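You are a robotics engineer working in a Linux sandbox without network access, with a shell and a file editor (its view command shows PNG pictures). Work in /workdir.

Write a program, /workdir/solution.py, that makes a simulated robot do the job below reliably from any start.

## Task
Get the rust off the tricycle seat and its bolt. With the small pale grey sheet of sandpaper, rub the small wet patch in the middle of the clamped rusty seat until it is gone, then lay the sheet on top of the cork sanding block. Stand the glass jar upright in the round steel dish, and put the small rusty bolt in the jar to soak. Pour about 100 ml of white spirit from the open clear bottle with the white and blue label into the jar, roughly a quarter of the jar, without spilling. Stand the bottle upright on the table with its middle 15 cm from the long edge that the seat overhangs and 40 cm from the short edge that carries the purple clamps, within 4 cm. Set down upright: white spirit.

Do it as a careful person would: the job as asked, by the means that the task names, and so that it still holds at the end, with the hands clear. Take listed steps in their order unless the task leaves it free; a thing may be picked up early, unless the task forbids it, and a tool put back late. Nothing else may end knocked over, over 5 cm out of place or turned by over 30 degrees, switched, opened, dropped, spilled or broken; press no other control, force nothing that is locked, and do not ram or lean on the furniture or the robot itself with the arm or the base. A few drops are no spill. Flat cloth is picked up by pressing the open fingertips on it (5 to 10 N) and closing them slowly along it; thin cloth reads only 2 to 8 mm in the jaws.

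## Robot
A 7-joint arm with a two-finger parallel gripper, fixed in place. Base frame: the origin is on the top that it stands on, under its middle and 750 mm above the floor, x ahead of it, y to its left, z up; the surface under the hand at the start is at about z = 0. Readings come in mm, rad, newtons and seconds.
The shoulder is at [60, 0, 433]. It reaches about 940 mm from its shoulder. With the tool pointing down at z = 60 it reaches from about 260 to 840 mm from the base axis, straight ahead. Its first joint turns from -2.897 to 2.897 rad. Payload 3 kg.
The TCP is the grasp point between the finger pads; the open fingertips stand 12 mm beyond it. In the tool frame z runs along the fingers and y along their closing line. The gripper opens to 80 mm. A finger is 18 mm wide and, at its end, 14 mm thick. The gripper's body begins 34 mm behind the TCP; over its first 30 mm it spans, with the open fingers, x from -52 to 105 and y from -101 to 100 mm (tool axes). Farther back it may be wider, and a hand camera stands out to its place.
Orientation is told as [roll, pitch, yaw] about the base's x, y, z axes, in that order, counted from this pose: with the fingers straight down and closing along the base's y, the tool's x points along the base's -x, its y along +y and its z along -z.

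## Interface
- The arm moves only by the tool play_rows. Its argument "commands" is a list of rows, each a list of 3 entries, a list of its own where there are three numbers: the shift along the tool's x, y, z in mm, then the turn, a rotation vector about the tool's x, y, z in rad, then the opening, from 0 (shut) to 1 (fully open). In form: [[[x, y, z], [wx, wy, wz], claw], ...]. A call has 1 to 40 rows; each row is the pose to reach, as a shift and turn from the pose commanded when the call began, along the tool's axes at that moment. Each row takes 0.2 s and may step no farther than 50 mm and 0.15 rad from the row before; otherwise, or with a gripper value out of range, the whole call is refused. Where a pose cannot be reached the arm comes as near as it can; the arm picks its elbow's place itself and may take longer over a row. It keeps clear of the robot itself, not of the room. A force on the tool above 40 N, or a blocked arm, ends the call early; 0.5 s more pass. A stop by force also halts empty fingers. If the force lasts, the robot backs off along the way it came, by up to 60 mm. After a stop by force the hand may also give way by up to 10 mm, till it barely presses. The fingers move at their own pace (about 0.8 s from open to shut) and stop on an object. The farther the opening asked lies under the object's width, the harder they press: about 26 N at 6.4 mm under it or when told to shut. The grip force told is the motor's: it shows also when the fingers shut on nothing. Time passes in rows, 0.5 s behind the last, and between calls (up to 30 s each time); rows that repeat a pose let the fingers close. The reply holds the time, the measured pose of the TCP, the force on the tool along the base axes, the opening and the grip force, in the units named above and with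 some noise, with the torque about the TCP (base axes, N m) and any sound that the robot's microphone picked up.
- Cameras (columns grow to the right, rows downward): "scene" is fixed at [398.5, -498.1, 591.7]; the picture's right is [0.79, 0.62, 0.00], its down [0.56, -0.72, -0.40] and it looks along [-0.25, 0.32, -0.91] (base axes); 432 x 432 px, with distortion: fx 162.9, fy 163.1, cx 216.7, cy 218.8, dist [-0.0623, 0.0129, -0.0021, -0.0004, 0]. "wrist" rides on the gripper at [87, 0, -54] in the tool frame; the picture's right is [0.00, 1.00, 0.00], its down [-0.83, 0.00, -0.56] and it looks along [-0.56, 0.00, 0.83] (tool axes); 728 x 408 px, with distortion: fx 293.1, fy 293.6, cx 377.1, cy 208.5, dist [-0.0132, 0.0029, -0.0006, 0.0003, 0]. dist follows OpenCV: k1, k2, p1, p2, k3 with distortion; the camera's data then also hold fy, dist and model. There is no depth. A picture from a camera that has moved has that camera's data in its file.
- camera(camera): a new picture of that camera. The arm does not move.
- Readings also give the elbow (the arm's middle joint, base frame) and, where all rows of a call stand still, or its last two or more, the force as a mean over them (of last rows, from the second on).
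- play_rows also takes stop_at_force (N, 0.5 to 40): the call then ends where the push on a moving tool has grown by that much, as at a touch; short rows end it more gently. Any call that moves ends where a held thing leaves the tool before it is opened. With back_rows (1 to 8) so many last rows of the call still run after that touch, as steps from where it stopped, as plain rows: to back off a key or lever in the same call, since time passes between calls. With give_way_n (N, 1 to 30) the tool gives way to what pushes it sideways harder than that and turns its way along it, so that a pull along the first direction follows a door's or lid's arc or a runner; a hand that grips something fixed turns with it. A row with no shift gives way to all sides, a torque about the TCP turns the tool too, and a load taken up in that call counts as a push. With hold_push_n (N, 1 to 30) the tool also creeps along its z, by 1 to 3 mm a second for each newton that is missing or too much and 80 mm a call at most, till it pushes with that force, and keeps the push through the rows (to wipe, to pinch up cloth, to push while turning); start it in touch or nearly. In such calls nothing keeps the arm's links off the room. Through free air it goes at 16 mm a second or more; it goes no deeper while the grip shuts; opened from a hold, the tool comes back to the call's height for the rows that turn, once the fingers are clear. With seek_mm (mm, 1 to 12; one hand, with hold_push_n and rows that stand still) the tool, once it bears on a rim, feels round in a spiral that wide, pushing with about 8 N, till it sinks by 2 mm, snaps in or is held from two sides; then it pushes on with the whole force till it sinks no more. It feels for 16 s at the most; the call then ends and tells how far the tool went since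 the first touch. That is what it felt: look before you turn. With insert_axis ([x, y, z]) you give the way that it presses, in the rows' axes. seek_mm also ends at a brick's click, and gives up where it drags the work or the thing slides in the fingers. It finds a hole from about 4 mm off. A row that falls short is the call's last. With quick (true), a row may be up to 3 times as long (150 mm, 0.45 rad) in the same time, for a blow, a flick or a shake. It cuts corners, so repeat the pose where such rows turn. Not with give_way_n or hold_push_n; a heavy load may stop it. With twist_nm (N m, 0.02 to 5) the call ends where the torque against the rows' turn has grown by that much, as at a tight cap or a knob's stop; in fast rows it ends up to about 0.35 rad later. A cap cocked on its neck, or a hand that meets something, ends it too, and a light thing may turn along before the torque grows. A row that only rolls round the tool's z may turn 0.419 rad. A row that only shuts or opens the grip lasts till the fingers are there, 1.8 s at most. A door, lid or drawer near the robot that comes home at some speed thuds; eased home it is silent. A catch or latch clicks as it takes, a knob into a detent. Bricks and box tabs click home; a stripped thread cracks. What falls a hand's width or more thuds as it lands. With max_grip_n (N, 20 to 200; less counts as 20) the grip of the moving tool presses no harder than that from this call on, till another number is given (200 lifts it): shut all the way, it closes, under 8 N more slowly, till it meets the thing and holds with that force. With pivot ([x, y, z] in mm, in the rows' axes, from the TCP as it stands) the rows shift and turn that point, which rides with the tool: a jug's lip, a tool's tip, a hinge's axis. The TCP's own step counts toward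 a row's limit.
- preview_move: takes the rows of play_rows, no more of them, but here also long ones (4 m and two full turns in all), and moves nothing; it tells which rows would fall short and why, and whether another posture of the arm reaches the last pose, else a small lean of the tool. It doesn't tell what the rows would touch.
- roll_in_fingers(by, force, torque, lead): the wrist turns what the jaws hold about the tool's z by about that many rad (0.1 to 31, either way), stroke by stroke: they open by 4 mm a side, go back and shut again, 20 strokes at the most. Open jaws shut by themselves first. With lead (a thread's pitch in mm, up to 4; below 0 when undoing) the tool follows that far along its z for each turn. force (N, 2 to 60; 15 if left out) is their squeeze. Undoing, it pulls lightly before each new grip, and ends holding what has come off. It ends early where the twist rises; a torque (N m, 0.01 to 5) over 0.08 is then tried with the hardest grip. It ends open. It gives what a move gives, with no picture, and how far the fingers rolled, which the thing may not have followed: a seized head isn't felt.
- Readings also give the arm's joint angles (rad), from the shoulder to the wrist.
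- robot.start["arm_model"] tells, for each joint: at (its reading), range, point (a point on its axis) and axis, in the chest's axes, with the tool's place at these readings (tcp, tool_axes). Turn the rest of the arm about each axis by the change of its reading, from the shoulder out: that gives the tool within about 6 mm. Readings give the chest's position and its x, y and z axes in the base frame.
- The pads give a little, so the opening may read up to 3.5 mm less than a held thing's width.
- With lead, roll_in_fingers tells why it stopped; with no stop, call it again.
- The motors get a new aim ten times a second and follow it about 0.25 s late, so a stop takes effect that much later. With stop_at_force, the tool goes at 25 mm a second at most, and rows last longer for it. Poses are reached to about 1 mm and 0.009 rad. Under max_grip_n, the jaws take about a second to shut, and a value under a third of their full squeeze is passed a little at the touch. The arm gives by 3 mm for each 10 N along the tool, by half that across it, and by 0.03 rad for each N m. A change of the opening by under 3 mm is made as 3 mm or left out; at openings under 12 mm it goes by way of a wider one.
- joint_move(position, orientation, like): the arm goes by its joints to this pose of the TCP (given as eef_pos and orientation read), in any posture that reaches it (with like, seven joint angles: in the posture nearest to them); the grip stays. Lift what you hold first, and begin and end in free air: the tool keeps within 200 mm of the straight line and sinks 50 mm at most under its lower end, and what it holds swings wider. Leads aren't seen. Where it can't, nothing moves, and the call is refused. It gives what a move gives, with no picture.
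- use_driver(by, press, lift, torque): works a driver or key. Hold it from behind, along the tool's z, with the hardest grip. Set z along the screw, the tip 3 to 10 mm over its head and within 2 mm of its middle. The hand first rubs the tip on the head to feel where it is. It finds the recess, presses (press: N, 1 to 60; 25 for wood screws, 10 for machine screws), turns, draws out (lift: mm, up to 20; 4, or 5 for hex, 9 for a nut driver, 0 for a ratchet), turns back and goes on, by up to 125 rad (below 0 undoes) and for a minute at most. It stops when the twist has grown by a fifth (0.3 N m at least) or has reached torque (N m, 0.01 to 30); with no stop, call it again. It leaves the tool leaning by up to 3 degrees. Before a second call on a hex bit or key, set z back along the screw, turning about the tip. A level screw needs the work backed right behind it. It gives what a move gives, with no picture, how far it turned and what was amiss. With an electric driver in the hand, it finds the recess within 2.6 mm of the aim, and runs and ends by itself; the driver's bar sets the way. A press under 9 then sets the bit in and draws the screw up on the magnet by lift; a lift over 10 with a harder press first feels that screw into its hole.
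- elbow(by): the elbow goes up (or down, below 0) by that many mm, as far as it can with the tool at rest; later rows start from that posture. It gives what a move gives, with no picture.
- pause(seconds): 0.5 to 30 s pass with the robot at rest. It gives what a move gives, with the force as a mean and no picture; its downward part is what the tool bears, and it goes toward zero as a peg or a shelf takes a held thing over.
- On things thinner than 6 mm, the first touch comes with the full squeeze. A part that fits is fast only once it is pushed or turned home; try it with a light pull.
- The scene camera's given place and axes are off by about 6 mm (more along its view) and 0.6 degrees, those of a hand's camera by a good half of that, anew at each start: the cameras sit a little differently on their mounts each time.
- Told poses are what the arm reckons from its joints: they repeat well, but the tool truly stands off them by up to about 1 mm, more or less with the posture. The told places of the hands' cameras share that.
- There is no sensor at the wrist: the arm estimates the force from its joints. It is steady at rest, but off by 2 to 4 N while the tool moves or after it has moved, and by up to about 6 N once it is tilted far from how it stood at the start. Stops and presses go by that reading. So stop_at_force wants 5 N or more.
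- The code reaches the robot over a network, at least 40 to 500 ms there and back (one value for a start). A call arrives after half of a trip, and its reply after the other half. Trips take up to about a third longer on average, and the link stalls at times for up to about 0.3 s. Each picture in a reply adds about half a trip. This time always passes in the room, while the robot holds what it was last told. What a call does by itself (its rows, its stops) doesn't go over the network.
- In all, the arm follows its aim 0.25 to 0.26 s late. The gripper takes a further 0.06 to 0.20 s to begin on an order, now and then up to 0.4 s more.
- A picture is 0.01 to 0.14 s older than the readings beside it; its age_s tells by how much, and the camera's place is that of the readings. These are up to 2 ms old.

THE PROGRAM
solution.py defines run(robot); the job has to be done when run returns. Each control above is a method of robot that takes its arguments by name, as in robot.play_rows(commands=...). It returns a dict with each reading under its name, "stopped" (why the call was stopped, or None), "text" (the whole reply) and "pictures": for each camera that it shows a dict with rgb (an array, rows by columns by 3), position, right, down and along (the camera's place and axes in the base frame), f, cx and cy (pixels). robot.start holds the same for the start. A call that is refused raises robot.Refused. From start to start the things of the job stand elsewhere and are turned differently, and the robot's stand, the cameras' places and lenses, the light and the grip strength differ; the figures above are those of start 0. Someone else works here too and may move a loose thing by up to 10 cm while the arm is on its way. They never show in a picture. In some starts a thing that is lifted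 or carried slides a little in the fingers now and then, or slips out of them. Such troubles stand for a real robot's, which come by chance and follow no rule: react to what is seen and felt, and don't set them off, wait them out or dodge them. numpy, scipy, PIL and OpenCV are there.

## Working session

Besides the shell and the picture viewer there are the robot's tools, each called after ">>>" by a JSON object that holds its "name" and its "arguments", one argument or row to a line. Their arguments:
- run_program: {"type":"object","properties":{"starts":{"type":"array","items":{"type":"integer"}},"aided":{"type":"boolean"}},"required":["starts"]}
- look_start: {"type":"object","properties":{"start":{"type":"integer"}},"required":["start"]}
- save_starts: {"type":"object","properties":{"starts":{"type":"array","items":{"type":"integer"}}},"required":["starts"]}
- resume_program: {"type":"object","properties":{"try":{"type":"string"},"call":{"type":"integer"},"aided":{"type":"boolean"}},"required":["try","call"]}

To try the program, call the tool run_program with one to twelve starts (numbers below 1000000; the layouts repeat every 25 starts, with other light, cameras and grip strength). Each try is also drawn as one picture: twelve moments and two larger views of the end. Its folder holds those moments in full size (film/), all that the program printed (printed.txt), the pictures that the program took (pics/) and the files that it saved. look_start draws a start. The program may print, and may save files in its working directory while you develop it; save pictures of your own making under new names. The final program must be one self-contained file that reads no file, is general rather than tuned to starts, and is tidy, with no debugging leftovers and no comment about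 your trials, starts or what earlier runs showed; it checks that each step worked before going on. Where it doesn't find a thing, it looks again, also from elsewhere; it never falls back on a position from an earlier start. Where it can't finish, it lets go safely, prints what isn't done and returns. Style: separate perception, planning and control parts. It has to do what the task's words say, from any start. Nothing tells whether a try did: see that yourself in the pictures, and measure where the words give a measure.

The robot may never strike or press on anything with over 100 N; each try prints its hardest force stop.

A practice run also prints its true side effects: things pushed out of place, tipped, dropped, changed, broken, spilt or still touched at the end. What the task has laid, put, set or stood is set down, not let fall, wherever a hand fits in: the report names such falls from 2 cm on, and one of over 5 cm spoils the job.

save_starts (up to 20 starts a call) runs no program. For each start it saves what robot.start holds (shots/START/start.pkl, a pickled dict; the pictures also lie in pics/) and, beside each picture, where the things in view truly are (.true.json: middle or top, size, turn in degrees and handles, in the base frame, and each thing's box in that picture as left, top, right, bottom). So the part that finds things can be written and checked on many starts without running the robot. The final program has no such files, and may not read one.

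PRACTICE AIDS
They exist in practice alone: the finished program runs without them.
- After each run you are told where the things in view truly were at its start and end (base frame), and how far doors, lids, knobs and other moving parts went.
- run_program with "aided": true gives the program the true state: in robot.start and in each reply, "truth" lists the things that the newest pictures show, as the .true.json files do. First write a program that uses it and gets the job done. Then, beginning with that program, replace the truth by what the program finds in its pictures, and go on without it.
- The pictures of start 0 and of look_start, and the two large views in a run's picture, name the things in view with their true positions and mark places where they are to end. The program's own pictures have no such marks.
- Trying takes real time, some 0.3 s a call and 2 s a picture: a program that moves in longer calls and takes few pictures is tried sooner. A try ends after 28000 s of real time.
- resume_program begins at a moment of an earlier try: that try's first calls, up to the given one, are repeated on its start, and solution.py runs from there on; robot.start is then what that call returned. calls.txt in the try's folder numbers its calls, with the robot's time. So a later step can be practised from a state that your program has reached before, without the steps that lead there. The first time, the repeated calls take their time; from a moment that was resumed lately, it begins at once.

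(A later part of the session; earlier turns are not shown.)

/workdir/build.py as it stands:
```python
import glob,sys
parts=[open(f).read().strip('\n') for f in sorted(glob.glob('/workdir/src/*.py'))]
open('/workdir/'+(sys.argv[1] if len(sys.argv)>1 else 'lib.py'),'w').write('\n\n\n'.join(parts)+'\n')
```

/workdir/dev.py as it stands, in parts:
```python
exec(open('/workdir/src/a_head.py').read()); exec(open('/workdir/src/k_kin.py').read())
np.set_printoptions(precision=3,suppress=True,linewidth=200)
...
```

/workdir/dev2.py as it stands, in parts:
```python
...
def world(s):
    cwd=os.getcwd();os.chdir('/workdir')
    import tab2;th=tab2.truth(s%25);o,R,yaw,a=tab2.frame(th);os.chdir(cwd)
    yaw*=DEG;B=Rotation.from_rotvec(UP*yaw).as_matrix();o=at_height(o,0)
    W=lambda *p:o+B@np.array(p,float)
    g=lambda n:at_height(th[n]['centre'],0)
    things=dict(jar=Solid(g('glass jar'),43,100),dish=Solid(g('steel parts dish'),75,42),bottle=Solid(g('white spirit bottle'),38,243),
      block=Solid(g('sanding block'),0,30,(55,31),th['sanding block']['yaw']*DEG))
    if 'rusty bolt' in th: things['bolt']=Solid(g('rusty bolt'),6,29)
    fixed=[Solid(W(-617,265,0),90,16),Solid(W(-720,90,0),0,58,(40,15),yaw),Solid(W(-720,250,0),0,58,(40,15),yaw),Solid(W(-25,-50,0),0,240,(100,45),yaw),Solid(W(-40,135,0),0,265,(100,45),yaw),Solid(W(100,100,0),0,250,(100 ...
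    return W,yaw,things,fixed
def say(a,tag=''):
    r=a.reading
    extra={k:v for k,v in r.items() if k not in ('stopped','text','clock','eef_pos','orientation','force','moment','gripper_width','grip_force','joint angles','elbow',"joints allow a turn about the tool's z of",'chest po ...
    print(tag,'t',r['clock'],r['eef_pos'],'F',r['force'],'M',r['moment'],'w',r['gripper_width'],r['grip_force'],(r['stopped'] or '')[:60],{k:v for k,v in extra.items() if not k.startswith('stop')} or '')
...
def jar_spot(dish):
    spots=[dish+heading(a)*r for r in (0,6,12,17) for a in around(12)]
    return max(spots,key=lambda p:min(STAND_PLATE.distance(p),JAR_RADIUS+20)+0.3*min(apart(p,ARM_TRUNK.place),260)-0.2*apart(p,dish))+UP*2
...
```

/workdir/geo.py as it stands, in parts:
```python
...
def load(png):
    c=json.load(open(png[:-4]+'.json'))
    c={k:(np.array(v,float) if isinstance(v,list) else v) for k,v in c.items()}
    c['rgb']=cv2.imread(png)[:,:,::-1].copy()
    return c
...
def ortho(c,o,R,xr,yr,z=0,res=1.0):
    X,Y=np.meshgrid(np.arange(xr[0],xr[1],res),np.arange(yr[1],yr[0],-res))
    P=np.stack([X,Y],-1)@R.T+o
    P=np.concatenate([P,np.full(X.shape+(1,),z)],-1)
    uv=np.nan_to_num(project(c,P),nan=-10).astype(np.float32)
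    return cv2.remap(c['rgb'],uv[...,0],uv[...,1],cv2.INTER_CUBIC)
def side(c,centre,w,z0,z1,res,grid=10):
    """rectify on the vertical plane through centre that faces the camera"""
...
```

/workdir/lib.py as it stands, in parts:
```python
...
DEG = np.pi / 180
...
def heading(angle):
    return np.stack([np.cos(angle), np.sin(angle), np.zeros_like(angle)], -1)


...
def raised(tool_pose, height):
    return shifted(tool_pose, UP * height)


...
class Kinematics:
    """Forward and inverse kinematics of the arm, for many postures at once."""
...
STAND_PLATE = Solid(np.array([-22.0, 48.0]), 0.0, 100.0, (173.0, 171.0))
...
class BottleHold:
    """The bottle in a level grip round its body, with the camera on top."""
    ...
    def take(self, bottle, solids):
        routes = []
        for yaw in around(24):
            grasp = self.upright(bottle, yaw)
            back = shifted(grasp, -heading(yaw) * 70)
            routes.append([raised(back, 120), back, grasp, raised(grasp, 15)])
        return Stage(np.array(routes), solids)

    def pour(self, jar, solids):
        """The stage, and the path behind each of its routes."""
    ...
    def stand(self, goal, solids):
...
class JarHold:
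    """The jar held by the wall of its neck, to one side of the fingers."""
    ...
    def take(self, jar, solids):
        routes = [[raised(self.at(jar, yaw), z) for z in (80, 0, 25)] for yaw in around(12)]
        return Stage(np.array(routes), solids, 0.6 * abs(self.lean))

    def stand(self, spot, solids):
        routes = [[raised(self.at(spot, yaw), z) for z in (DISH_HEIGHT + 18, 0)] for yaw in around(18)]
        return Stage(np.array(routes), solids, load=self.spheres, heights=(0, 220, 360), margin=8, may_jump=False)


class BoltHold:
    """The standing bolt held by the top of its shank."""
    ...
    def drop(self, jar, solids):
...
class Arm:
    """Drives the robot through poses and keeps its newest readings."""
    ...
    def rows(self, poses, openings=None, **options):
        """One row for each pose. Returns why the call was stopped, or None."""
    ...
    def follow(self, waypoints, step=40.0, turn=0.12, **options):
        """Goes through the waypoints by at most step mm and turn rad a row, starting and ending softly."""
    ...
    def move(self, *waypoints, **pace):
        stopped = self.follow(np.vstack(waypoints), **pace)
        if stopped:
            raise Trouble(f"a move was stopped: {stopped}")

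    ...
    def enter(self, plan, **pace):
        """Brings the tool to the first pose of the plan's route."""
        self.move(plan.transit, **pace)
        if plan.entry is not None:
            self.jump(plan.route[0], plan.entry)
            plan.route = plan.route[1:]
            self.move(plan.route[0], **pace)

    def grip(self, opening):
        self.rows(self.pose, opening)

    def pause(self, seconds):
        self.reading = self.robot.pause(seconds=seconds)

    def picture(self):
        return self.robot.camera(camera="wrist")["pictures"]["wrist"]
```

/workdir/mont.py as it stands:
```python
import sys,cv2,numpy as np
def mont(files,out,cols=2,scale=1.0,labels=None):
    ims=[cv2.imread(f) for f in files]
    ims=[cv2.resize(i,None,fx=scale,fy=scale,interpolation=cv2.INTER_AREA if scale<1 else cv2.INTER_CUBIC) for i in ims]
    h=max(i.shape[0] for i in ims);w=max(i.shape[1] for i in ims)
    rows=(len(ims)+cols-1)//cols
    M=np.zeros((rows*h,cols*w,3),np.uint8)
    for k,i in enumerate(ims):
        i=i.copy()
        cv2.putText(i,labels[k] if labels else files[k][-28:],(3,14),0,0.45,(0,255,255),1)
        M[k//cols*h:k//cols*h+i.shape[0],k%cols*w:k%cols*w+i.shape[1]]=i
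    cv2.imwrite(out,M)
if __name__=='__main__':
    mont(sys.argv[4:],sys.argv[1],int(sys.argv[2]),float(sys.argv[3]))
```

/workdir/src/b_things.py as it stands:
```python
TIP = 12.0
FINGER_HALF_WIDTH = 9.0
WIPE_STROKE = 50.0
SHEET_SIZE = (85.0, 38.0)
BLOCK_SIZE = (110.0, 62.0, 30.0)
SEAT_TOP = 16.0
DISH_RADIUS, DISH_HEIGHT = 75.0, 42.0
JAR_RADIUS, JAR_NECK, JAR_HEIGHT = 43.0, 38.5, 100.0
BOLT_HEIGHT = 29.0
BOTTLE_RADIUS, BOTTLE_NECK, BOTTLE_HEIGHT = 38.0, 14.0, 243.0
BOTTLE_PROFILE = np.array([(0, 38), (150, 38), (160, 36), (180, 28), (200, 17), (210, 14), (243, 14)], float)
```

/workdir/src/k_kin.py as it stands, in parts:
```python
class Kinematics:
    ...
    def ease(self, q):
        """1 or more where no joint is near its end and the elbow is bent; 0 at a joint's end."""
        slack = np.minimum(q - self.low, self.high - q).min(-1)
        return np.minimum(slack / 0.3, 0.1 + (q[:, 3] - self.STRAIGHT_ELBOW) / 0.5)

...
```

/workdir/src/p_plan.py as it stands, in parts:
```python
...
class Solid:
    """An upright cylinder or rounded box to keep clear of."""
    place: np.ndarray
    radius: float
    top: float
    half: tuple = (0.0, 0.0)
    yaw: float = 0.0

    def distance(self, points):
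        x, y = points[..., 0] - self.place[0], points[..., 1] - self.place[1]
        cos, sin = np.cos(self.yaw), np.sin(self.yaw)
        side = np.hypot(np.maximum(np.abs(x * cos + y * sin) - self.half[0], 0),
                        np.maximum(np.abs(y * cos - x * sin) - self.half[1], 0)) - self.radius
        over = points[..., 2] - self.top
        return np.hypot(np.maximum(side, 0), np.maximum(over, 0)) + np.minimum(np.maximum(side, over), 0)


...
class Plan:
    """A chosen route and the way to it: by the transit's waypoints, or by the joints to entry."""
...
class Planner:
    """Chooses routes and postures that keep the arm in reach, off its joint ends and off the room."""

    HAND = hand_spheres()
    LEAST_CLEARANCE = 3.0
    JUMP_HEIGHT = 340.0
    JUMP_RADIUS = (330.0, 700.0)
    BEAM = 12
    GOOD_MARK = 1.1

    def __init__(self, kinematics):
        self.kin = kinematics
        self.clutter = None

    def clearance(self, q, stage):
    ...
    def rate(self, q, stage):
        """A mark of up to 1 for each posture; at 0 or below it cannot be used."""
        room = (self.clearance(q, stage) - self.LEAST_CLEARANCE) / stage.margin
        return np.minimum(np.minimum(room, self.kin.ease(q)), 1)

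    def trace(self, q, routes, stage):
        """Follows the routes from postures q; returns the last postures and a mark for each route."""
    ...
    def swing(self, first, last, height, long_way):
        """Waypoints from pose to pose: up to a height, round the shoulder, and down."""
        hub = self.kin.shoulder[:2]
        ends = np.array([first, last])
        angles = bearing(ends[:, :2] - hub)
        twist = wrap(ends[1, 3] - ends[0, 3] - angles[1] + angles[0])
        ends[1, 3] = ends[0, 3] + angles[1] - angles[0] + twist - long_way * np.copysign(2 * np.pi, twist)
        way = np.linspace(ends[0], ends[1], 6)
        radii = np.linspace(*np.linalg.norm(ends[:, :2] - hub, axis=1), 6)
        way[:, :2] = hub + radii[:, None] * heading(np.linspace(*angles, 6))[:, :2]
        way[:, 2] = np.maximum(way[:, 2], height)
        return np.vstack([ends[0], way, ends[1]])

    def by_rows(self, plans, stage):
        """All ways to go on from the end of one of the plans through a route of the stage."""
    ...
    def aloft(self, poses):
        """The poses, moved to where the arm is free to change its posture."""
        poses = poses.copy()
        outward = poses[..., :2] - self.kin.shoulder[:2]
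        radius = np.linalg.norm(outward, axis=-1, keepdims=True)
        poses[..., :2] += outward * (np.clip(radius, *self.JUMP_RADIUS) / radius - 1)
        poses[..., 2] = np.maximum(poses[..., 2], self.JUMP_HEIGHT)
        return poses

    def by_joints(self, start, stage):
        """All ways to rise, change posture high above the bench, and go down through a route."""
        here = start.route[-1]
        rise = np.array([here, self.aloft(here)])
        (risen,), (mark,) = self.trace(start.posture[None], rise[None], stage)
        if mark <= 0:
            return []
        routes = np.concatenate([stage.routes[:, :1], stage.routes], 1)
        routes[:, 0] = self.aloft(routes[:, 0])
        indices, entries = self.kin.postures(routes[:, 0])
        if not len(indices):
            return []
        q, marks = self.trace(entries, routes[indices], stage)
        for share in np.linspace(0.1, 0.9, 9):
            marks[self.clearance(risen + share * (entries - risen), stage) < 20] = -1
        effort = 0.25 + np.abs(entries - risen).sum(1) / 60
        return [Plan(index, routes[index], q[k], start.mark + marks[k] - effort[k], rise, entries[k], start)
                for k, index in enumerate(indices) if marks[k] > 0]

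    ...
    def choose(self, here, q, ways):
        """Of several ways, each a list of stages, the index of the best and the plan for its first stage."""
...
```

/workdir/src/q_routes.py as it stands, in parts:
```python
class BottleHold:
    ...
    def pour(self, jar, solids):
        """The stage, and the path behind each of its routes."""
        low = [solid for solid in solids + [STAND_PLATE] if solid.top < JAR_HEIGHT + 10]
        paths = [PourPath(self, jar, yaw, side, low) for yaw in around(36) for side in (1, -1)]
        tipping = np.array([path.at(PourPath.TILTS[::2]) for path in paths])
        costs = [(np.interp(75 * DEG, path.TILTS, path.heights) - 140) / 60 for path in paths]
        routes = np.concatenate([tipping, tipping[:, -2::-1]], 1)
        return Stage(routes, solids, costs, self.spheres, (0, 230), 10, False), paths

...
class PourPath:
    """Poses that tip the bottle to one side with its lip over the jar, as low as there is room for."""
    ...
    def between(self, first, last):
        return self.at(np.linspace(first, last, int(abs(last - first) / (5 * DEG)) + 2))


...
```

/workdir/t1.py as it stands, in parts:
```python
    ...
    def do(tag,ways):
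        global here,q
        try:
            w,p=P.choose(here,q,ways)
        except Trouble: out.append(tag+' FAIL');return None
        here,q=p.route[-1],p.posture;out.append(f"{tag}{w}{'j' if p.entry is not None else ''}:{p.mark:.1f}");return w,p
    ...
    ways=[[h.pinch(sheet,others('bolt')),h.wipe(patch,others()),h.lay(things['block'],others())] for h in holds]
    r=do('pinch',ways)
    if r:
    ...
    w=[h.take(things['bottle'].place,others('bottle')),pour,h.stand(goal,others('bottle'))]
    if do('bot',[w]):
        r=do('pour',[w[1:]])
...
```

```bash
cd /workdir; python - <<'E'
s=open('/workdir/src/p_plan.py').read()
s=s.replace('''    """An upright cylinder or rounded box to keep clear of."""''','''    """An upright cylinder, ring or rounded box to keep clear of."""''')
s=s.replace("    yaw: float = 0.0\n\n    def distance","    yaw: float = 0.0\n    wall: float = np.inf\n\n    def distance")
s=s.replace("        over = points[..., 2] - self.top\n","        side = np.maximum(side, -side - self.wall)\n        over = points[..., 2] - self.top\n")
s=s.replace("""        way[:, :2] = hub + radii[:, None] * heading(np.linspace(*angles, 6))[:, :2]
        way[:, 2] = np.maximum(way[:, 2], height)
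""","""        if height > ends[:, 2].min():
            radii = np.clip(radii, *self.HIGH_REACH)
        way[:, :2] = hub + radii[:, None] * heading(np.linspace(*angles, 6))[:, :2]
        way[:, 2] = np.maximum(way[:, 2], height)
""").replace("JUMP_RADIUS = (330.0, 700.0)","HIGH_REACH = (320.0, 720.0)").replace("self.JUMP_RADIUS","self.HIGH_REACH")
s=s.replace("""        rise = np.array([here, self.aloft(here)])
        (risen,), (mark,) = self.trace(start.posture[None], rise[None], stage)
        if mark <= 0:
            return []
""","""        top = self.aloft(here)
        upright = np.r_[top[:4], 0.0, top[5]]
        rises = np.array([[here, via, end] for end in (top, upright) for via in (
            np.r_[here[:2], top[2:]], here, np.r_[top[:2], here[2:]], np.r_[end[:2], here[2] + 40, end[3:]])])
        q, marks = self.trace(np.tile(start.posture, (len(rises), 1)), rises, stage)
        best = np.argmax(marks - 0.02 * np.arange(len(rises)))
        rise, risen = rises[best], q[best]
        if marks[best] <= 0:
            return []
""")
open('/workdir/src/p_plan.py','w').write(s)
s=open('/workdir/dev2.py').read()
s=s.replace("Solid(g('steel parts dish'),75,42)","Solid(g('steel parts dish'),75,42,wall=5)")
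open('/workdir/dev2.py','w').write(s)
E
python build.py;(timeout 570 python t1.py $(seq 0 12) > /tmp/o1 2>&1 &  timeout 570 python t1.py $(seq 13 24) > /tmp/o2 2>&1; wait); cat /tmp/o1 /tmp/o2
```

```text
0 14s pinch0:1.1 (0,0) wipe0:1.4 lay0:1.5 jar2j:0.9 st0:1.4 bot0j:1.1 pour0:1.0 lip147 stand0:1.3
1 17s pinch0:1.4 (0,0) wipe0:1.4 lay0:1.5 jar6:1.0 st0:1.3 bolt4:0.8 dr0:0.8 bot FAIL
2 32s pinch20:0.7 (-40,0) wipe0j:0.2 lay0j:0.6 jar0:1.4 st0:1.4 bot0:1.2 pour0:0.5 lip143 stand0:1.4
3 23s pinch0:0.7 (0,0) wipe0:1.4 lay0:1.5 jar7:1.0 st0:1.2 bolt0:0.9 dr0:1.3 bot FAIL
4 25s pinch5j:0.8 (20,0) wipe0:1.4 lay0j:1.2 jar3j:0.9 st0:0.7 bolt2:0.6 dr0:0.2 bot0j:1.1 pour FAIL
5 17s pinch0:1.0 (0,0) wipe0:1.4 lay0:1.5 jar6:1.0 st0:1.2 bot0j:1.1 pour0:0.5 lip143 stand0:1.3
6 15s pinch0:1.1 (0,0) wipe0j:1.2 lay0:1.5 jar0:1.4 st0:0.9 bolt3:0.6 dr0:1.5 bot0j:1.2 pour0:0.5 lip143 stand0:1.4
7 50s pinch20:0.7 (-40,0) wipe0:1.4 lay0:1.4 jar3:1.1 st0:1.1 bot0j:1.2 pour0:0.5 lip143 stand0:1.2
8 32s pinch22:0.1 (-40,25) wipe0:1.4 lay0:1.4 jar7:1.0 st0:1.0 bolt3j:0.6 dr0:0.3 bot0j:1.1 pour0:1.0 lip143 stand0:1.3
9 22s pinch0:1.4 (0,0) wipe0:1.4 lay0:1.5 jar4:1.1 st0:1.2 bolt0:1.4 dr0:0.4 bot0:0.4 pour0:0.5 lip143 stand0:1.4
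10 43s pinch3:0.1 (0,-45) wipe0:1.4 lay0:1.4 jar2:1.1 st0:1.4 bolt1:1.1 dr0:1.1 bot0j:1.2 pour0:0.9 lip160 stand0:1.3
11 23s pinch0:1.3 (0,0) wipe0:1.4 lay0:1.5 jar6:1.0 st0:1.2 bolt0:0.8 dr0:1.2 bot FAIL
12 22s pinch0:0.9 (0,0) wipe0:1.2 lay0:1.4 jar7:1.0 st0:1.1 bolt4:0.3 dr0:0.7 bot0j:1.2 pour FAIL
13 27s pinch0:1.4 (0,0) wipe0:1.4 lay0:1.5 jar4:1.0 st0:1.2 bolt4:0.9 dr0:1.3 bot0j:1.1 pour0:0.5 lip143 stand0:1.3
14 23s pinch0:1.0 (0,0) wipe0:1.4 lay0:1.5 jar6:0.9 st0:1.2 bolt0:1.0 dr0:1.1 bot FAIL
15 14s pinch0:1.4 (0,0) wipe0:0.6 lay0:1.5 jar2:1.2 st0:1.4 bot0j:1.1 pour0:0.5 lip143 stand0:1.5
16 13s pinch0:1.4 (0,0) wipe0:1.4 lay0:1.4 jar0:1.4 st0:1.1 bolt0:1.4 dr0:0.9 bot0:0.8 pour0:0.5 lip143 stand0:1.4
17 33s pinch10:0.5 (-20,0) wipe0:1.4 lay0:1.4 jar6:1.0 st0:1.3 bolt3:0.8 dr0:1.0 bot0j:1.0 pour0:0.9 lip151 stand0:1.3
18 21s pinch0:1.4 (0,0) wipe0:1.4 lay0:1.4 jar6:1.0 st0:1.3 bolt1:1.1 dr0:0.5 bot FAIL
19 14s pinch0:1.4 (0,0) wipe0:1.4 lay0:1.4 jar2:1.1 st0:1.2 bot0j:1.1 pour0:0.5 lip143 stand0:1.5
20 30s pinch0:1.0 (0,0) wipe0:1.4 lay0:1.5 jar6:0.9 st0:1.3 bolt3:0.9 dr0:0.8 bot0j:1.1 pour0:0.5 lip143 stand0:1.3
21 21s pinch20:0.5 (-40,0) wipe0:1.4 lay0:1.5 jar6:1.0 st0:1.4 bot0j:1.2 pour FAIL
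22 14s pinch0:1.4 (0,0) wipe0:1.4 lay0:1.5 jar0:1.4 st0:1.0 bot0:1.3 pour0:0.8 lip143 stand0:1.4
23 29s pinch0:1.1 (0,0) wipe0:1.4 lay0:1.5 jar6:1.0 st0:1.2 bolt1:1.0 dr0:0.4 bot0j:0.9 pour0:0.5 lip143 stand0:1.3
24 7s pinch0:0.6 (0,0) wipe0:1.4 lay0:1.5 jar0:1.3 st0:1.3 bot FAIL
```

```bash
cd /workdir; cat > t2.py <<'E'
import re
src=open('t1.py').read()
src=src.replace("    if do('bot',[w]):","""    print(np.round(here,2),np.round(q,2),P.rate(q[None],w[0]),P.clearance(q[None],w[0]))
    st0=Plan(-1,here[None],q);print(len(P.by_rows([st0],w[0])),len(P.by_joints(st0,w[0])))
    top=P.aloft(here);upright=np.r_[top[:4],0.0,top[5]]
    rises = np.array([[here, via, end] for end in (top, upright) for via in (np.r_[here[:2], top[2:]], here, np.r_[top[:2], here[2:]], np.r_[end[:2], here[2] + 40, end[3:]])])
    qq,m=P.trace(np.tile(q,(8,1)),rises,w[0]);print(m,qq[m.argmax()],P.clearance(qq,w[0]))
    if do('bot',[w]):""")
src=src.replace("r=do('pinch',ways)","r=None")
exec(src)
E
python t2.py 18 24 1
```

```text
[204.   169.   152.     3.67   0.     0.  ] [ 1.32  0.24 -0.74  2.84 -2.22 -0.2  -0.83] [0.67] [81.32]
0 0
[-1. -1. -1. -1. -1. -1. -1. -1.] [ 2.86  0.17 -2.11  2.75 -2.83 -0.5  -0.06] [ 81.35 135.8  153.76 150.9   81.35 135.8  153.76 150.9 ]
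18 19s jar6:1.0 st0:1.3 bolt0:1.0 dr0:1.0 bot FAIL
[  18.39 -367.25  138.      2.09    0.      0.  ] [-2.26  0.48  0.33  2.62 -1.16  0.16 -2.9 ] [0.44] [14.12]
4 0
[-1. -1. -1. -1. -1. -1. -1. -1.] [-2.86  0.05  1.14  2.81 -0.17  0.32 -3.65] [28.59 28.59 28.59 26.96 28.59 28.59 28.59 26.96]
24 5s jar0:1.4 st0:1.3 bot0:0.9 pour0:0.5 lip143 stand0:1.5
[266.   -40.71 162.25   4.71   0.49   0.  ] [-2.1  -0.45  2.69  2.8   2.38 -0.3  -0.2 ] [0.56] [20.06]
0 0
[-1. -1. -1. -1. -1. -1. -1. -1.] [-1.49 -0.12  1.96  2.82  2.52 -0.58 -0.53] [ 23.08  68.21 127.83 127.82  23.08  88.06 103.45  63.11]
1 17s jar7:1.0 st0:1.2 bolt4j:0.4 dr0:0.8 bot FAIL
```

```bash
cd /workdir; python - <<'E'
s=open('/workdir/src/k_kin.py').read()
s=s.replace('''        """1 or more where no joint is near its end and the elbow is bent; 0 at a joint's end."""''','''        """1 or more where no joint is near its end and elbow and wrist are bent; 0 where that is lost."""''')
s=s.replace("        return np.minimum(slack / 0.3, 0.1 + (q[:, 3] - self.STRAIGHT_ELBOW) / 0.5)","        return np.min([slack / 0.3, 0.1 + (q[:, 3] - self.STRAIGHT_ELBOW) / 0.5, 0.1 + q[:, 5] / 0.45], 0)")
open('/workdir/src/k_kin.py','w').write(s)
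E
python build.py;(timeout 570 python t1.py $(seq 0 12) > /tmp/o1 2>&1 &  timeout 570 python t1.py $(seq 13 24) > /tmp/o2 2>&1; wait); cat /tmp/o1 /tmp/o2 | sed 's/pinch.*jar/jar/'
```

```text
0 28s jar2j:0.9 st0:1.4 bot0j:1.1 pour0:1.0 lip147 stand0:1.3
1 41s jar7:1.0 st0:1.2 bolt4j:0.3 dr0:0.7 bot0j:1.1 pour0:0.5 lip143 stand0:1.3
2 29s jar0:1.4 st0:1.1 bot0j:1.2 pour0:0.5 lip143 stand0:1.4
3 33s jar3:1.0 st0:1.1 bolt3:0.8 dr0:1.2 bot0j:1.2 pour0:0.5 lip143 stand0:1.1
4 22s jar3j:0.9 st0:0.7 bolt1:0.5 dr0:0.2 bot0j:1.1 pour FAIL
5 44s jar6:1.0 st0:1.2 bot0j:1.1 pour0:0.5 lip143 stand0:1.3
6 16s jar0:1.4 st0:0.9 bolt3:0.6 dr0:1.5 bot0j:1.2 pour0:0.5 lip143 stand0:1.4
7 45s jar3:1.1 st0:1.1 bot0j:1.2 pour0:0.5 lip143 stand0:1.2
8 29s jar7:1.0 st0:1.0 bolt3j:0.6 dr0:0.3 bot0j:1.1 pour0:1.0 lip143 stand0:1.3
9 41s jar6:1.0 st0:1.3 bolt3:0.9 dr0:0.9 bot0j:1.2 pour0:0.5 lip143 stand0:1.4
10 38s jar2:1.1 st0:1.4 bolt1:1.1 dr0:1.1 bot0j:1.2 pour0:0.9 lip160 stand0:1.3
11 28s jar6:0.9 st0:1.3 bolt3:0.9 dr0:0.6 bot0j:1.2 pour0:0.5 lip143 stand0:1.3
12 22s jar3:0.9 st0:1.1 bolt3:0.3 dr0:0.7 bot0j:1.1 pour FAIL
13 36s jar4:1.0 st0:1.3 bolt4:0.9 dr0:1.3 bot0:1.2 pour0:0.4 lip143 stand0:1.3
14 34s jar6:0.9 st0:1.2 bolt3j:0.6 dr0:0.7 bot0j:1.2 pour0:1.2 lip153 stand0:1.2
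15 35s jar2:1.2 st0:1.4 bot0j:1.1 pour0:0.5 lip143 stand0:1.5
16 27s jar0:1.4 st0:1.2 bolt0:1.3 dr0:1.1 bot0j:1.2 pour0:0.5 lip143 stand0:1.4
17 32s jar6:1.0 st0:1.3 bolt3:0.8 dr0:1.0 bot0j:1.0 pour0:0.9 lip151 stand0:1.3
18 39s jar6:1.0 st0:1.3 bolt4j:0.6 dr0:1.0 bot0j:1.2 pour0:1.0 lip143 stand0:1.2
19 27s jar2:1.1 st0:1.2 bot0j:1.1 pour0:0.5 lip143 stand0:1.5
20 42s jar7:1.0 st0:1.1 bolt4j:0.6 dr0:0.8 bot0j:1.2 pour0:0.5 lip143 stand0:1.3
21 19s jar6:1.0 st0:1.4 bot0j:1.2 pour FAIL
22 26s jar2:1.1 st0:1.4 bot0j:1.2 pour0:0.8 lip143 stand0:1.4
23 26s jar6:1.0 st0:1.2 bolt1:1.0 dr0:0.6 bot FAIL
24 24s jar0j:0.8 st0:1.4 bot0j:0.7 pour0:0.5 lip143 stand0:1.5
```

```bash
cd /workdir
cat > solution.py <<'E'
import sys;sys.path.insert(0,'/workdir')
from dev2 import *
def run(robot):
    S=18
    a=Arm(robot);P=Planner(Kinematics(robot.start));W,yaw,things,fixed=world(S)
    others=lambda *n:[v for k,v in things.items() if k not in n]+fixed
    def go(ways,**kw):
        w,p=P.choose(a.pose,a.joints,ways);a.enter(p,**kw);print('plan',w,p.index,round(p.mark,2),p.entry,p.posture,a.joints);return w,p
    spot=jar_spot(things['dish'].place);print(spot)
    holds=[JarHold(sd,l*DEG) for l in (0,-25,25,-40) for sd in (1,-1)]
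    ways=[[h.take(things['jar'].place,others('jar')),h.stand(spot,others('jar'))] for h in holds]
    w,p=go(ways);a.grip(36);a.picture()
    a.move(p.route[1],step=20);a.grip(0);a.pause(0.5);say(a,'jar');a.picture()
    a.move(p.route[2],step=10);say(a,'lifted')
    _,p=go([ways[w][1:]],step=25);a.picture()
    a.move(raised(p.route[1],10),step=15);say(a,'above');print(a.follow(raised(p.route[1],-6),step=2,stop_at_force=5));say(a,'down');print(a.joints)
    a.grip(30);a.move(raised(a.pose,50),step=15);a.picture()
    things['jar']=Solid(spot,43,102)
    holds=[BoltHold(l*DEG) for l in (0,-15,15,-28,28)];b=things.pop('bolt').place
    ways=[[h.take(b,others()),h.drop(spot,others('jar'))] for h in holds]
    w,p=go(ways);a.picture();a.move(raised(p.route[1],25));a.picture();a.move(p.route[1],step=10)
    a.rows([a.pose]*6,[24,18,12,6,0,0]);say(a,'bolt');a.move(p.route[2]);a.picture();say(a,'bolt up')
    _,p=go([ways[w][1:]]);a.picture();a.move(raised(p.route[1],25));print(a.follow(p.route[1],step=4,stop_at_force=5));say(a,'in')
    a.grip(13);say(a,'open');a.move(p.route[0]);a.picture();a.grip(80)
    h=BottleHold();pour,paths=h.pour(spot,others('bottle'));goal=W(-320,120,0)
    w=[h.take(things['bottle'].place,others('bottle')),pour,h.stand(goal,others('bottle'))]
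    _,p=go([w]);a.picture();a.move(p.route[1]);a.picture();say(a,'back')
    a.move(p.route[2]*0.6+p.route[1]*0.4,step=15);a.picture()
    a.move(p.route[2],step=8);say(a,'at');a.picture();a.grip(0);a.pause(1);say(a,'shut');a.picture()
    a.move(p.route[3],step=5);a.pause(1);say(a,'lifted');a.picture()
    _,p=go([w[1:]],step=20,turn=0.06);print(paths[p.index].yaw,paths[p.index].side,a.angles);say(a,'over');a.picture()
E
```

```text
(no output)
```

>>> {"name": "run_program", "arguments": {
  "starts": [18],
  "aided": true
}}

```text
start 18: the program ran to its end; ended at 100 s after 51 calls; force stops 0; side effects: white spirit is still touched; picture: runs/026_start18/film.png
truly, at the start (base frame, mm): sandpaper middle [380.0, 270.0, 1.0], its own corners [[352.0, 307.0, 0.0], [371.0, 225.0, 0.0], [408.0, 233.0, 0.0], [389.0, 315.0, 0.0]], 100% lying open; sanding block middle [608.0, 259.0, 15.0], turned -113.0 degrees; glass jar middle [267.0, 430.0, 50.0], turned 8.0 degrees; steel parts dish middle [187.0, 169.0, 21.0], turned 94.0 degrees; rusty bolt middle [323.0, 208.0, 15.0], turned 168.0 degrees; white spirit bottle middle [533.0, 110.0, 122.0], turned -97.0 degrees
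truly, at the end (base frame, mm): sandpaper middle [380.0, 270.0, 1.0], its own corners [[352.0, 307.0, 0.0], [371.0, 225.0, 0.0], [408.0, 233.0, 0.0], [389.0, 315.0, 0.0]], 100% lying open; sanding block middle [608.0, 259.0, 15.0], turned -113.0 degrees; glass jar middle [206.0, 175.0, 64.0], turned 22.0 degrees; steel parts dish middle [187.0, 169.0, 21.0], turned 94.0 degrees; white spirit bottle middle [195.0, 194.0, 246.0], turned 178.0 degrees; cordless drill middle [330.0, -118.0, 146.0], turned -90.0 degrees
truly, parts that move: side clamp release lever turns from 0 (shut) to 12 (open) degrees: -0 at the start, -0 to -0 on the way, -0 at the end; side clamp jaw slides from 0 (shut) to 195 (open) mm: 45.6 at the start, 45.6 to 45.6 on the way, 45.6 at the end; side clamp trigger turns from 0 (shut) to 17 (open) degrees: -0 at the start, -0 to -0 on the way, -0 at the end; corner clamp release lever turns from 0 (shut) to 12 (open) degrees: -0 at the start, -0 to -0 on the way, -0 at the end; corner clamp jaw slides from 0 (shut) to 195 (open) mm: 45.6 at the start, 45.6 to 45.6 on the way, 45.6 at the end; corner clamp trigger turns from 0 (shut) to 17 (open) degrees: -0 at the start, -0 to -0 on the way, -0 at the end; cordless drill wire brush turns from 0 (shut) to 360 (open) degrees: 0 at the start, 0 to 0 on the way, 0 at the end; cordless drill reversing slider slides from 0 (shut) to 6 (open) mm: 0 at the start, 0 to 0 on the way, 0 at the end
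7.5, 466.3, 121.3] F [-0.1, -0.8, -0.3] M [0.08, 0.01, -0.14] w 5.7 25.5  
plan 0 1 1.3 None [0.78 0.39 0.06 2.71 0.44 0.72 0.06] [0.74 0.16 0.08 2.77 0.38 0.89 0.14]
above t 28.0 [193.4, 206.0, 113.0] F [0.2, 2.1, 19.4] M [-0.14, 0.15, 0.04] w 5.3 26.5  
stopped in row 3: the force on the tool changed by as much as was asked; the commanded pose now lies on the row's line, as far along as the tool got
down t 29.1 [191.9, 205.4, 113.1] F [-1.1, 0.3, -0.8] M [0.01, 0.18, 0.05] w 5.3 25.8 stopped in row 3: the force on the tool changed by as much a 
[0.79 0.34 0.06 2.73 0.43 0.76 0.08]
plan 4 6 0.56 [ 1.86 -0.91 -1.28  2.56 -0.49  1.37 -2.03] [ 2.46 -0.95 -2.19  2.51 -0.93  0.82 -2.01] [ 2.4  -0.88 -2.1   2.55 -0.85  0.84 -2.04]
bolt t 51.5 [322.9, 208.1, 35.8] F [0.0, 0.3, 1.9] M [-0.08, 0.01, 0.02] w 5.3 25.5  {'mean force': [-0.02, 0.38, 1.88]}
bolt up t 52.7 [322.3, 208.6, 87.1] F [-0.8, -1.6, 0.4] M [0.1, 0.04, -0.18] w 5.3 26.2  
plan 0 8 1.02 None [ 2.32 -0.79 -1.75  2.85 -1.05  1.14 -2.52] [ 2.31 -0.83 -1.75  2.85 -1.08  1.18 -2.5 ]
stopped in row 8: the force on the tool changed by as much as was asked; the commanded pose now lies on the row's line, as far along as the tool got
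in t 60.7 [204.0, 168.2, 90.6] F [-0.9, -0.8, 4.2] M [0.09, 0.06, 0.09] w 4.9 26.0 stopped in row 8: the force on the tool changed by as much a 
open t 62.0 [204.0, 168.3, 90.8] F [-1.9, -0.4, 5.1] M [0.2, -0.01, 0.1] w 8.0 0.1  
solution.py:8: UserWarning: Gimbal lock detected. Setting third angle to zero since it is not possible to uniquely determine all angles.
  w,p=P.choose(a.pose,a.joints,ways);a.enter(p,**kw);print('plan',w,p.index,round(p.mark,2),p.entry,p.posture,a.joints);return w,p
plan 0 19 1.15 [ 1.19  0.52 -0.42  2.04 -1.    1.74 -0.63] [ 1.04  1.03 -0.38  1.89 -0.93  1.45 -0.39] [ 1.1   0.79 -0.33  1.93 -0.93  1.64 -0.49]
back t 79.9 [513.1, 183.0, 100.8] F [1.2, 0.3, 2.6] M [-0.06, 0.07, 0.23] w 80.2 0.0  
at t 83.3 [531.7, 116.0, 100.1] F [0.6, 1.4, 3.3] M [0.03, 0.15, 0.07] w 80.2 0.2  
shut t 86.7 [531.7, 116.0, 100.1] F [0.8, 1.3, 3.3] M [0.02, 0.12, 0.1] w 70.3 25.2  {'mean force': [0.81, 1.34, 3.38]}
lifted t 90.0 [531.2, 116.0, 114.7] F [1.0, -0.5, 1.1] M [-0.09, 0.13, 0.13] w 70.3 24.9  {'mean force': [1.03, -0.52, 1.08]}
plan 0 41 1.0 None [ 1.09  0.61 -0.4   2.28  0.42  1.92 -0.09] [ 1.08  0.61 -0.39  2.28  0.42  1.92 -0.08]
3.490658503988659 -1 [3.49 1.57 3.14]
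over t 99.3 [200.5, 195.8, 223.8] F [-2.3, 1.1, 0.9] M [-0.09, -0.09, 0.22] w 70.3 25.3
```

```bash
cd /workdir; head -5 runs/026_start18/printed.txt; ls runs/026_start18/pics/*wrist.png | wc -l; python mont.py v/a.png 3 0.7 $(ls runs/026_start18/pics/*wrist.png | tail -16 | head -15)
```

```text
[204. 169.   2.]
plan 6 0 1.02 None [0.89 0.66 0.1  2.01 0.61 1.   0.51] [0.86 0.54 0.13 2.05 0.58 1.07 0.57]
jar t 20.1 [267.2, 466.1, 96.3] F [-0.5, -1.8, 2.3] M [0.08, 0.02, -0.24] w 5.7 25.9  {'mean force': [-0.47, -1.79, 2.31]}
lifted t 21.7 [267.5, 466.3, 121.3] F [-0.1, -0.8, -0.3] M [0.08, 0.01, -0.14] w 5.7 25.5  
plan 0 1 1.3 None [0.78 0.39 0.06 2.71 0.44 0.72 0.06] [0.74 0.16 0.08 2.77 0.38 0.89 0.14]
17
```

View /workdir/v/a.png

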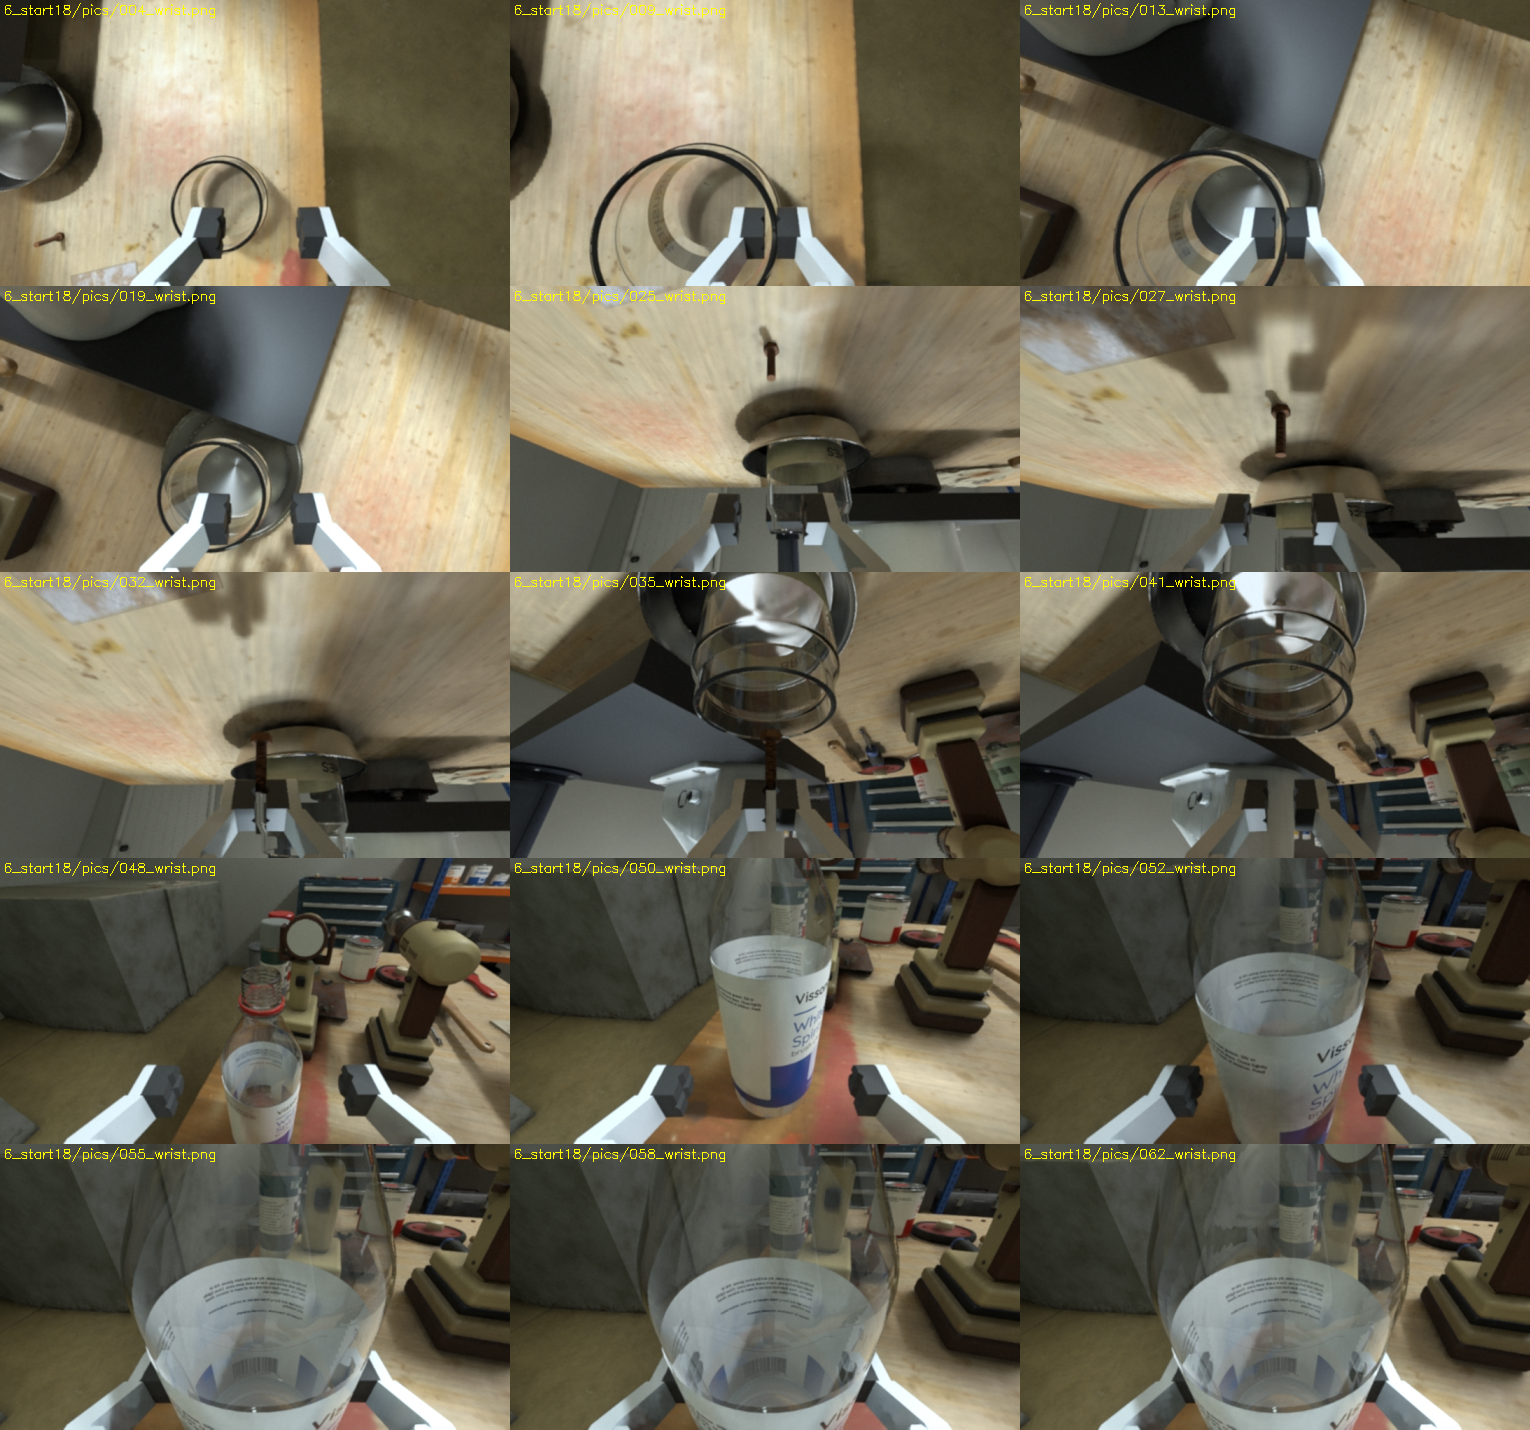

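```bash
cd /workdir; python - <<'E'
from geo import *
ims=[]
def grid(im,x0,y1,res,step=20):
    for x in range(0,700,step):
        for y in range(-400,500,step): cv2.circle(im,(int((x-x0)/res),int((y1-y)/res)),1 if x%100 or y%100 else 3,(0,255,255),-1)
    return im
for f,z in (('013',100),('019',100),('004',42)):
    c=load(f'runs/026_start18/pics/{f}_wrist.png');print(c['position'])
    ims.append(grid(ortho(c,np.zeros(2),np.eye(2),(80,280),(70,270),z,0.4).copy(),80,270,0.4))
top=np.hstack(ims)
c=load('runs/026_start18/pics/025_wrist.png');print(c['position'])
a=side(c,(187,169),110,-10,120,0.3)
c=load('runs/026_start18/pics/027_wrist.png');print(c['position'])
b=side(c,(187,169),110,-10,120,0.3)
bot=np.hstack([a,b]);bot=np.pad(bot,((0,0),(0,top.shape[1]-bot.shape[1]),(0,0)))
cv2.imwrite('v/a.png',np.clip(np.vstack([top,bot])[:,:,::-1]*1.3,0,255))
E
```

```text
[162.6 192.3 256.7]
[163.1 192.4 260.2]
[236.2 466.3 272.7]
[426.2 207.4 123.5]
[424.3 207.4  67.7][ WARN:0@0.278] global loadsave.cpp:1063 imwrite_ Unsupported depth image for selected encoder is fallbacked to CV_8U.
```

View /workdir/v/a.png

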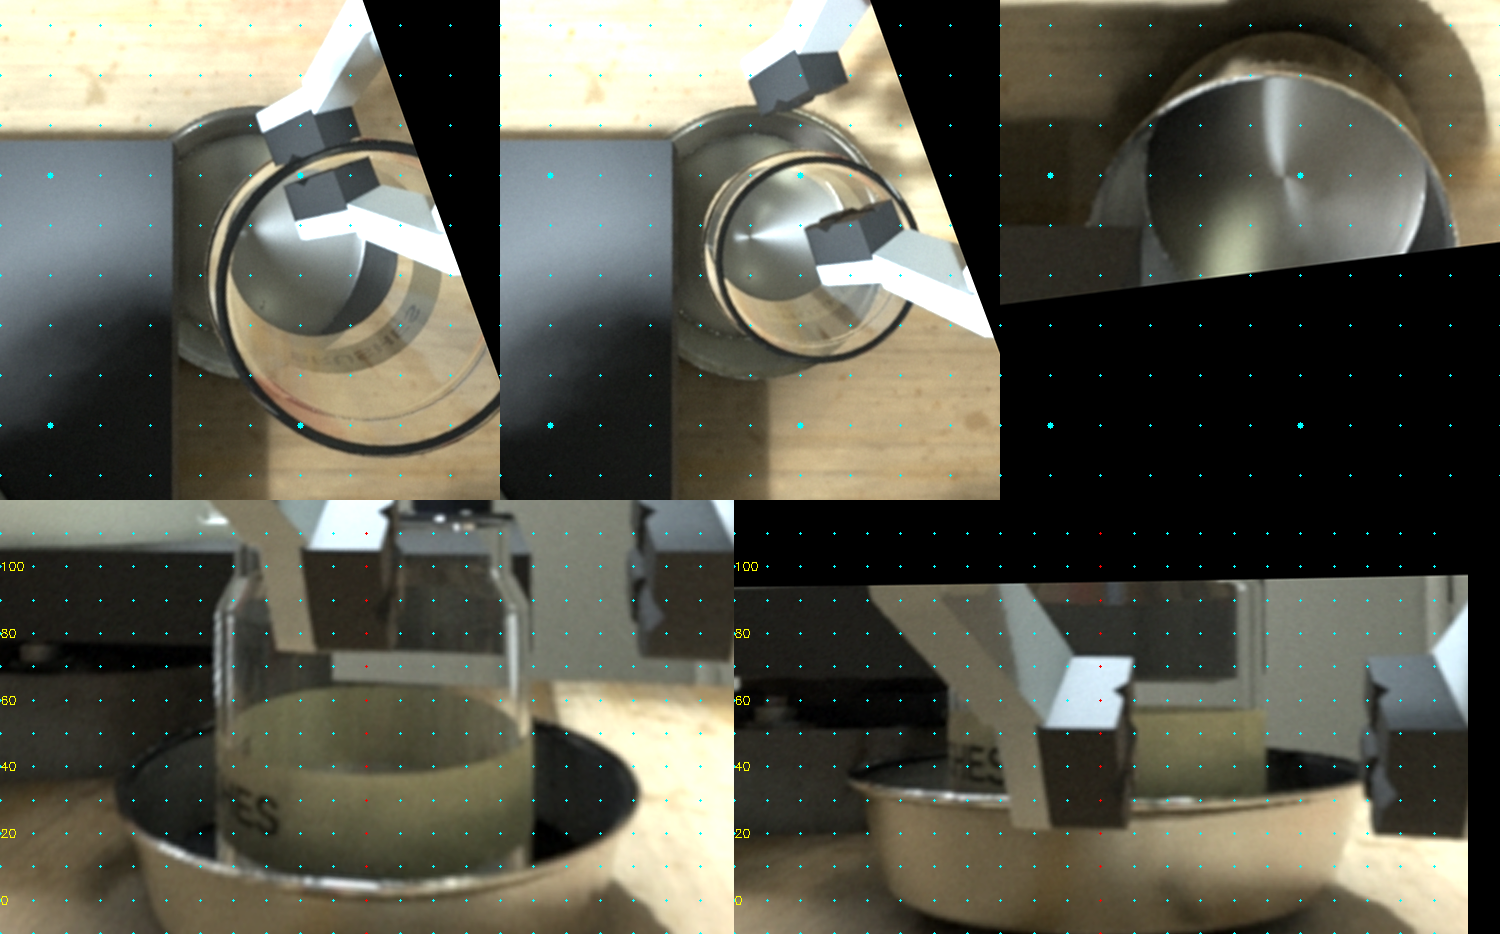

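```bash
cd /workdir
sed -i 's/^DISH_RADIUS, DISH_HEIGHT = 75.0, 42.0/DISH_RADIUS, DISH_HEIGHT, DISH_FLOOR = 75.0, 42.0, 14.0/' src/b_things.py; sed -i 's/solid.top < JAR_HEIGHT + 10/solid.top < JAR_HEIGHT + DISH_HEIGHT/' src/q_routes.py; sed -i 's/+UP\*2$/+UP*14/' dev2.py; sed -i 's/Solid(spot,43,102)/Solid(spot,43,114)/' t1.py; python build.py
cat > solution.py <<'E'
import sys;sys.path.insert(0,'/workdir')
from dev2 import *
def run(robot):
    S=18
    a=Arm(robot);W,yaw,things,fixed=world(S);a.angles=np.array([3.4907,np.pi/2,np.pi]);a.opening=0
    spot=np.array([206,175,14.]);things['jar']=Solid(spot,43,114);things.pop('bolt')
    low=[v for k,v in things.items() if k!='bottle']+[STAND_PLATE]
    path=PourPath(BottleHold(),spot,3.4907,-1,low);print(path.heights)
    last=0
    for t in (0,30,50,60,66,70,73,76,78,80,82,84):
        a.move(path.between(last*DEG,t*DEG),step=15,turn=0.06);last=t
        s=[k for k in a.reading if 'sound' in k or 'hear' in k]
        if s: print(s,a.reading[s[0]])
        a.pause(2);say(a,t)
        if t>=50:
            r=robot.camera(camera='wrist')
            if t in(50,84): print([x for x in r['truth'] if 'bottle' in x['name'] or 'jar' in x['name']])
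    robot.camera(camera='scene');print(a.reading['text'])
    a.move(path.between(last*DEG,0),step=20,turn=0.08);say(a,'back')
E
```

```text
(no output)
```

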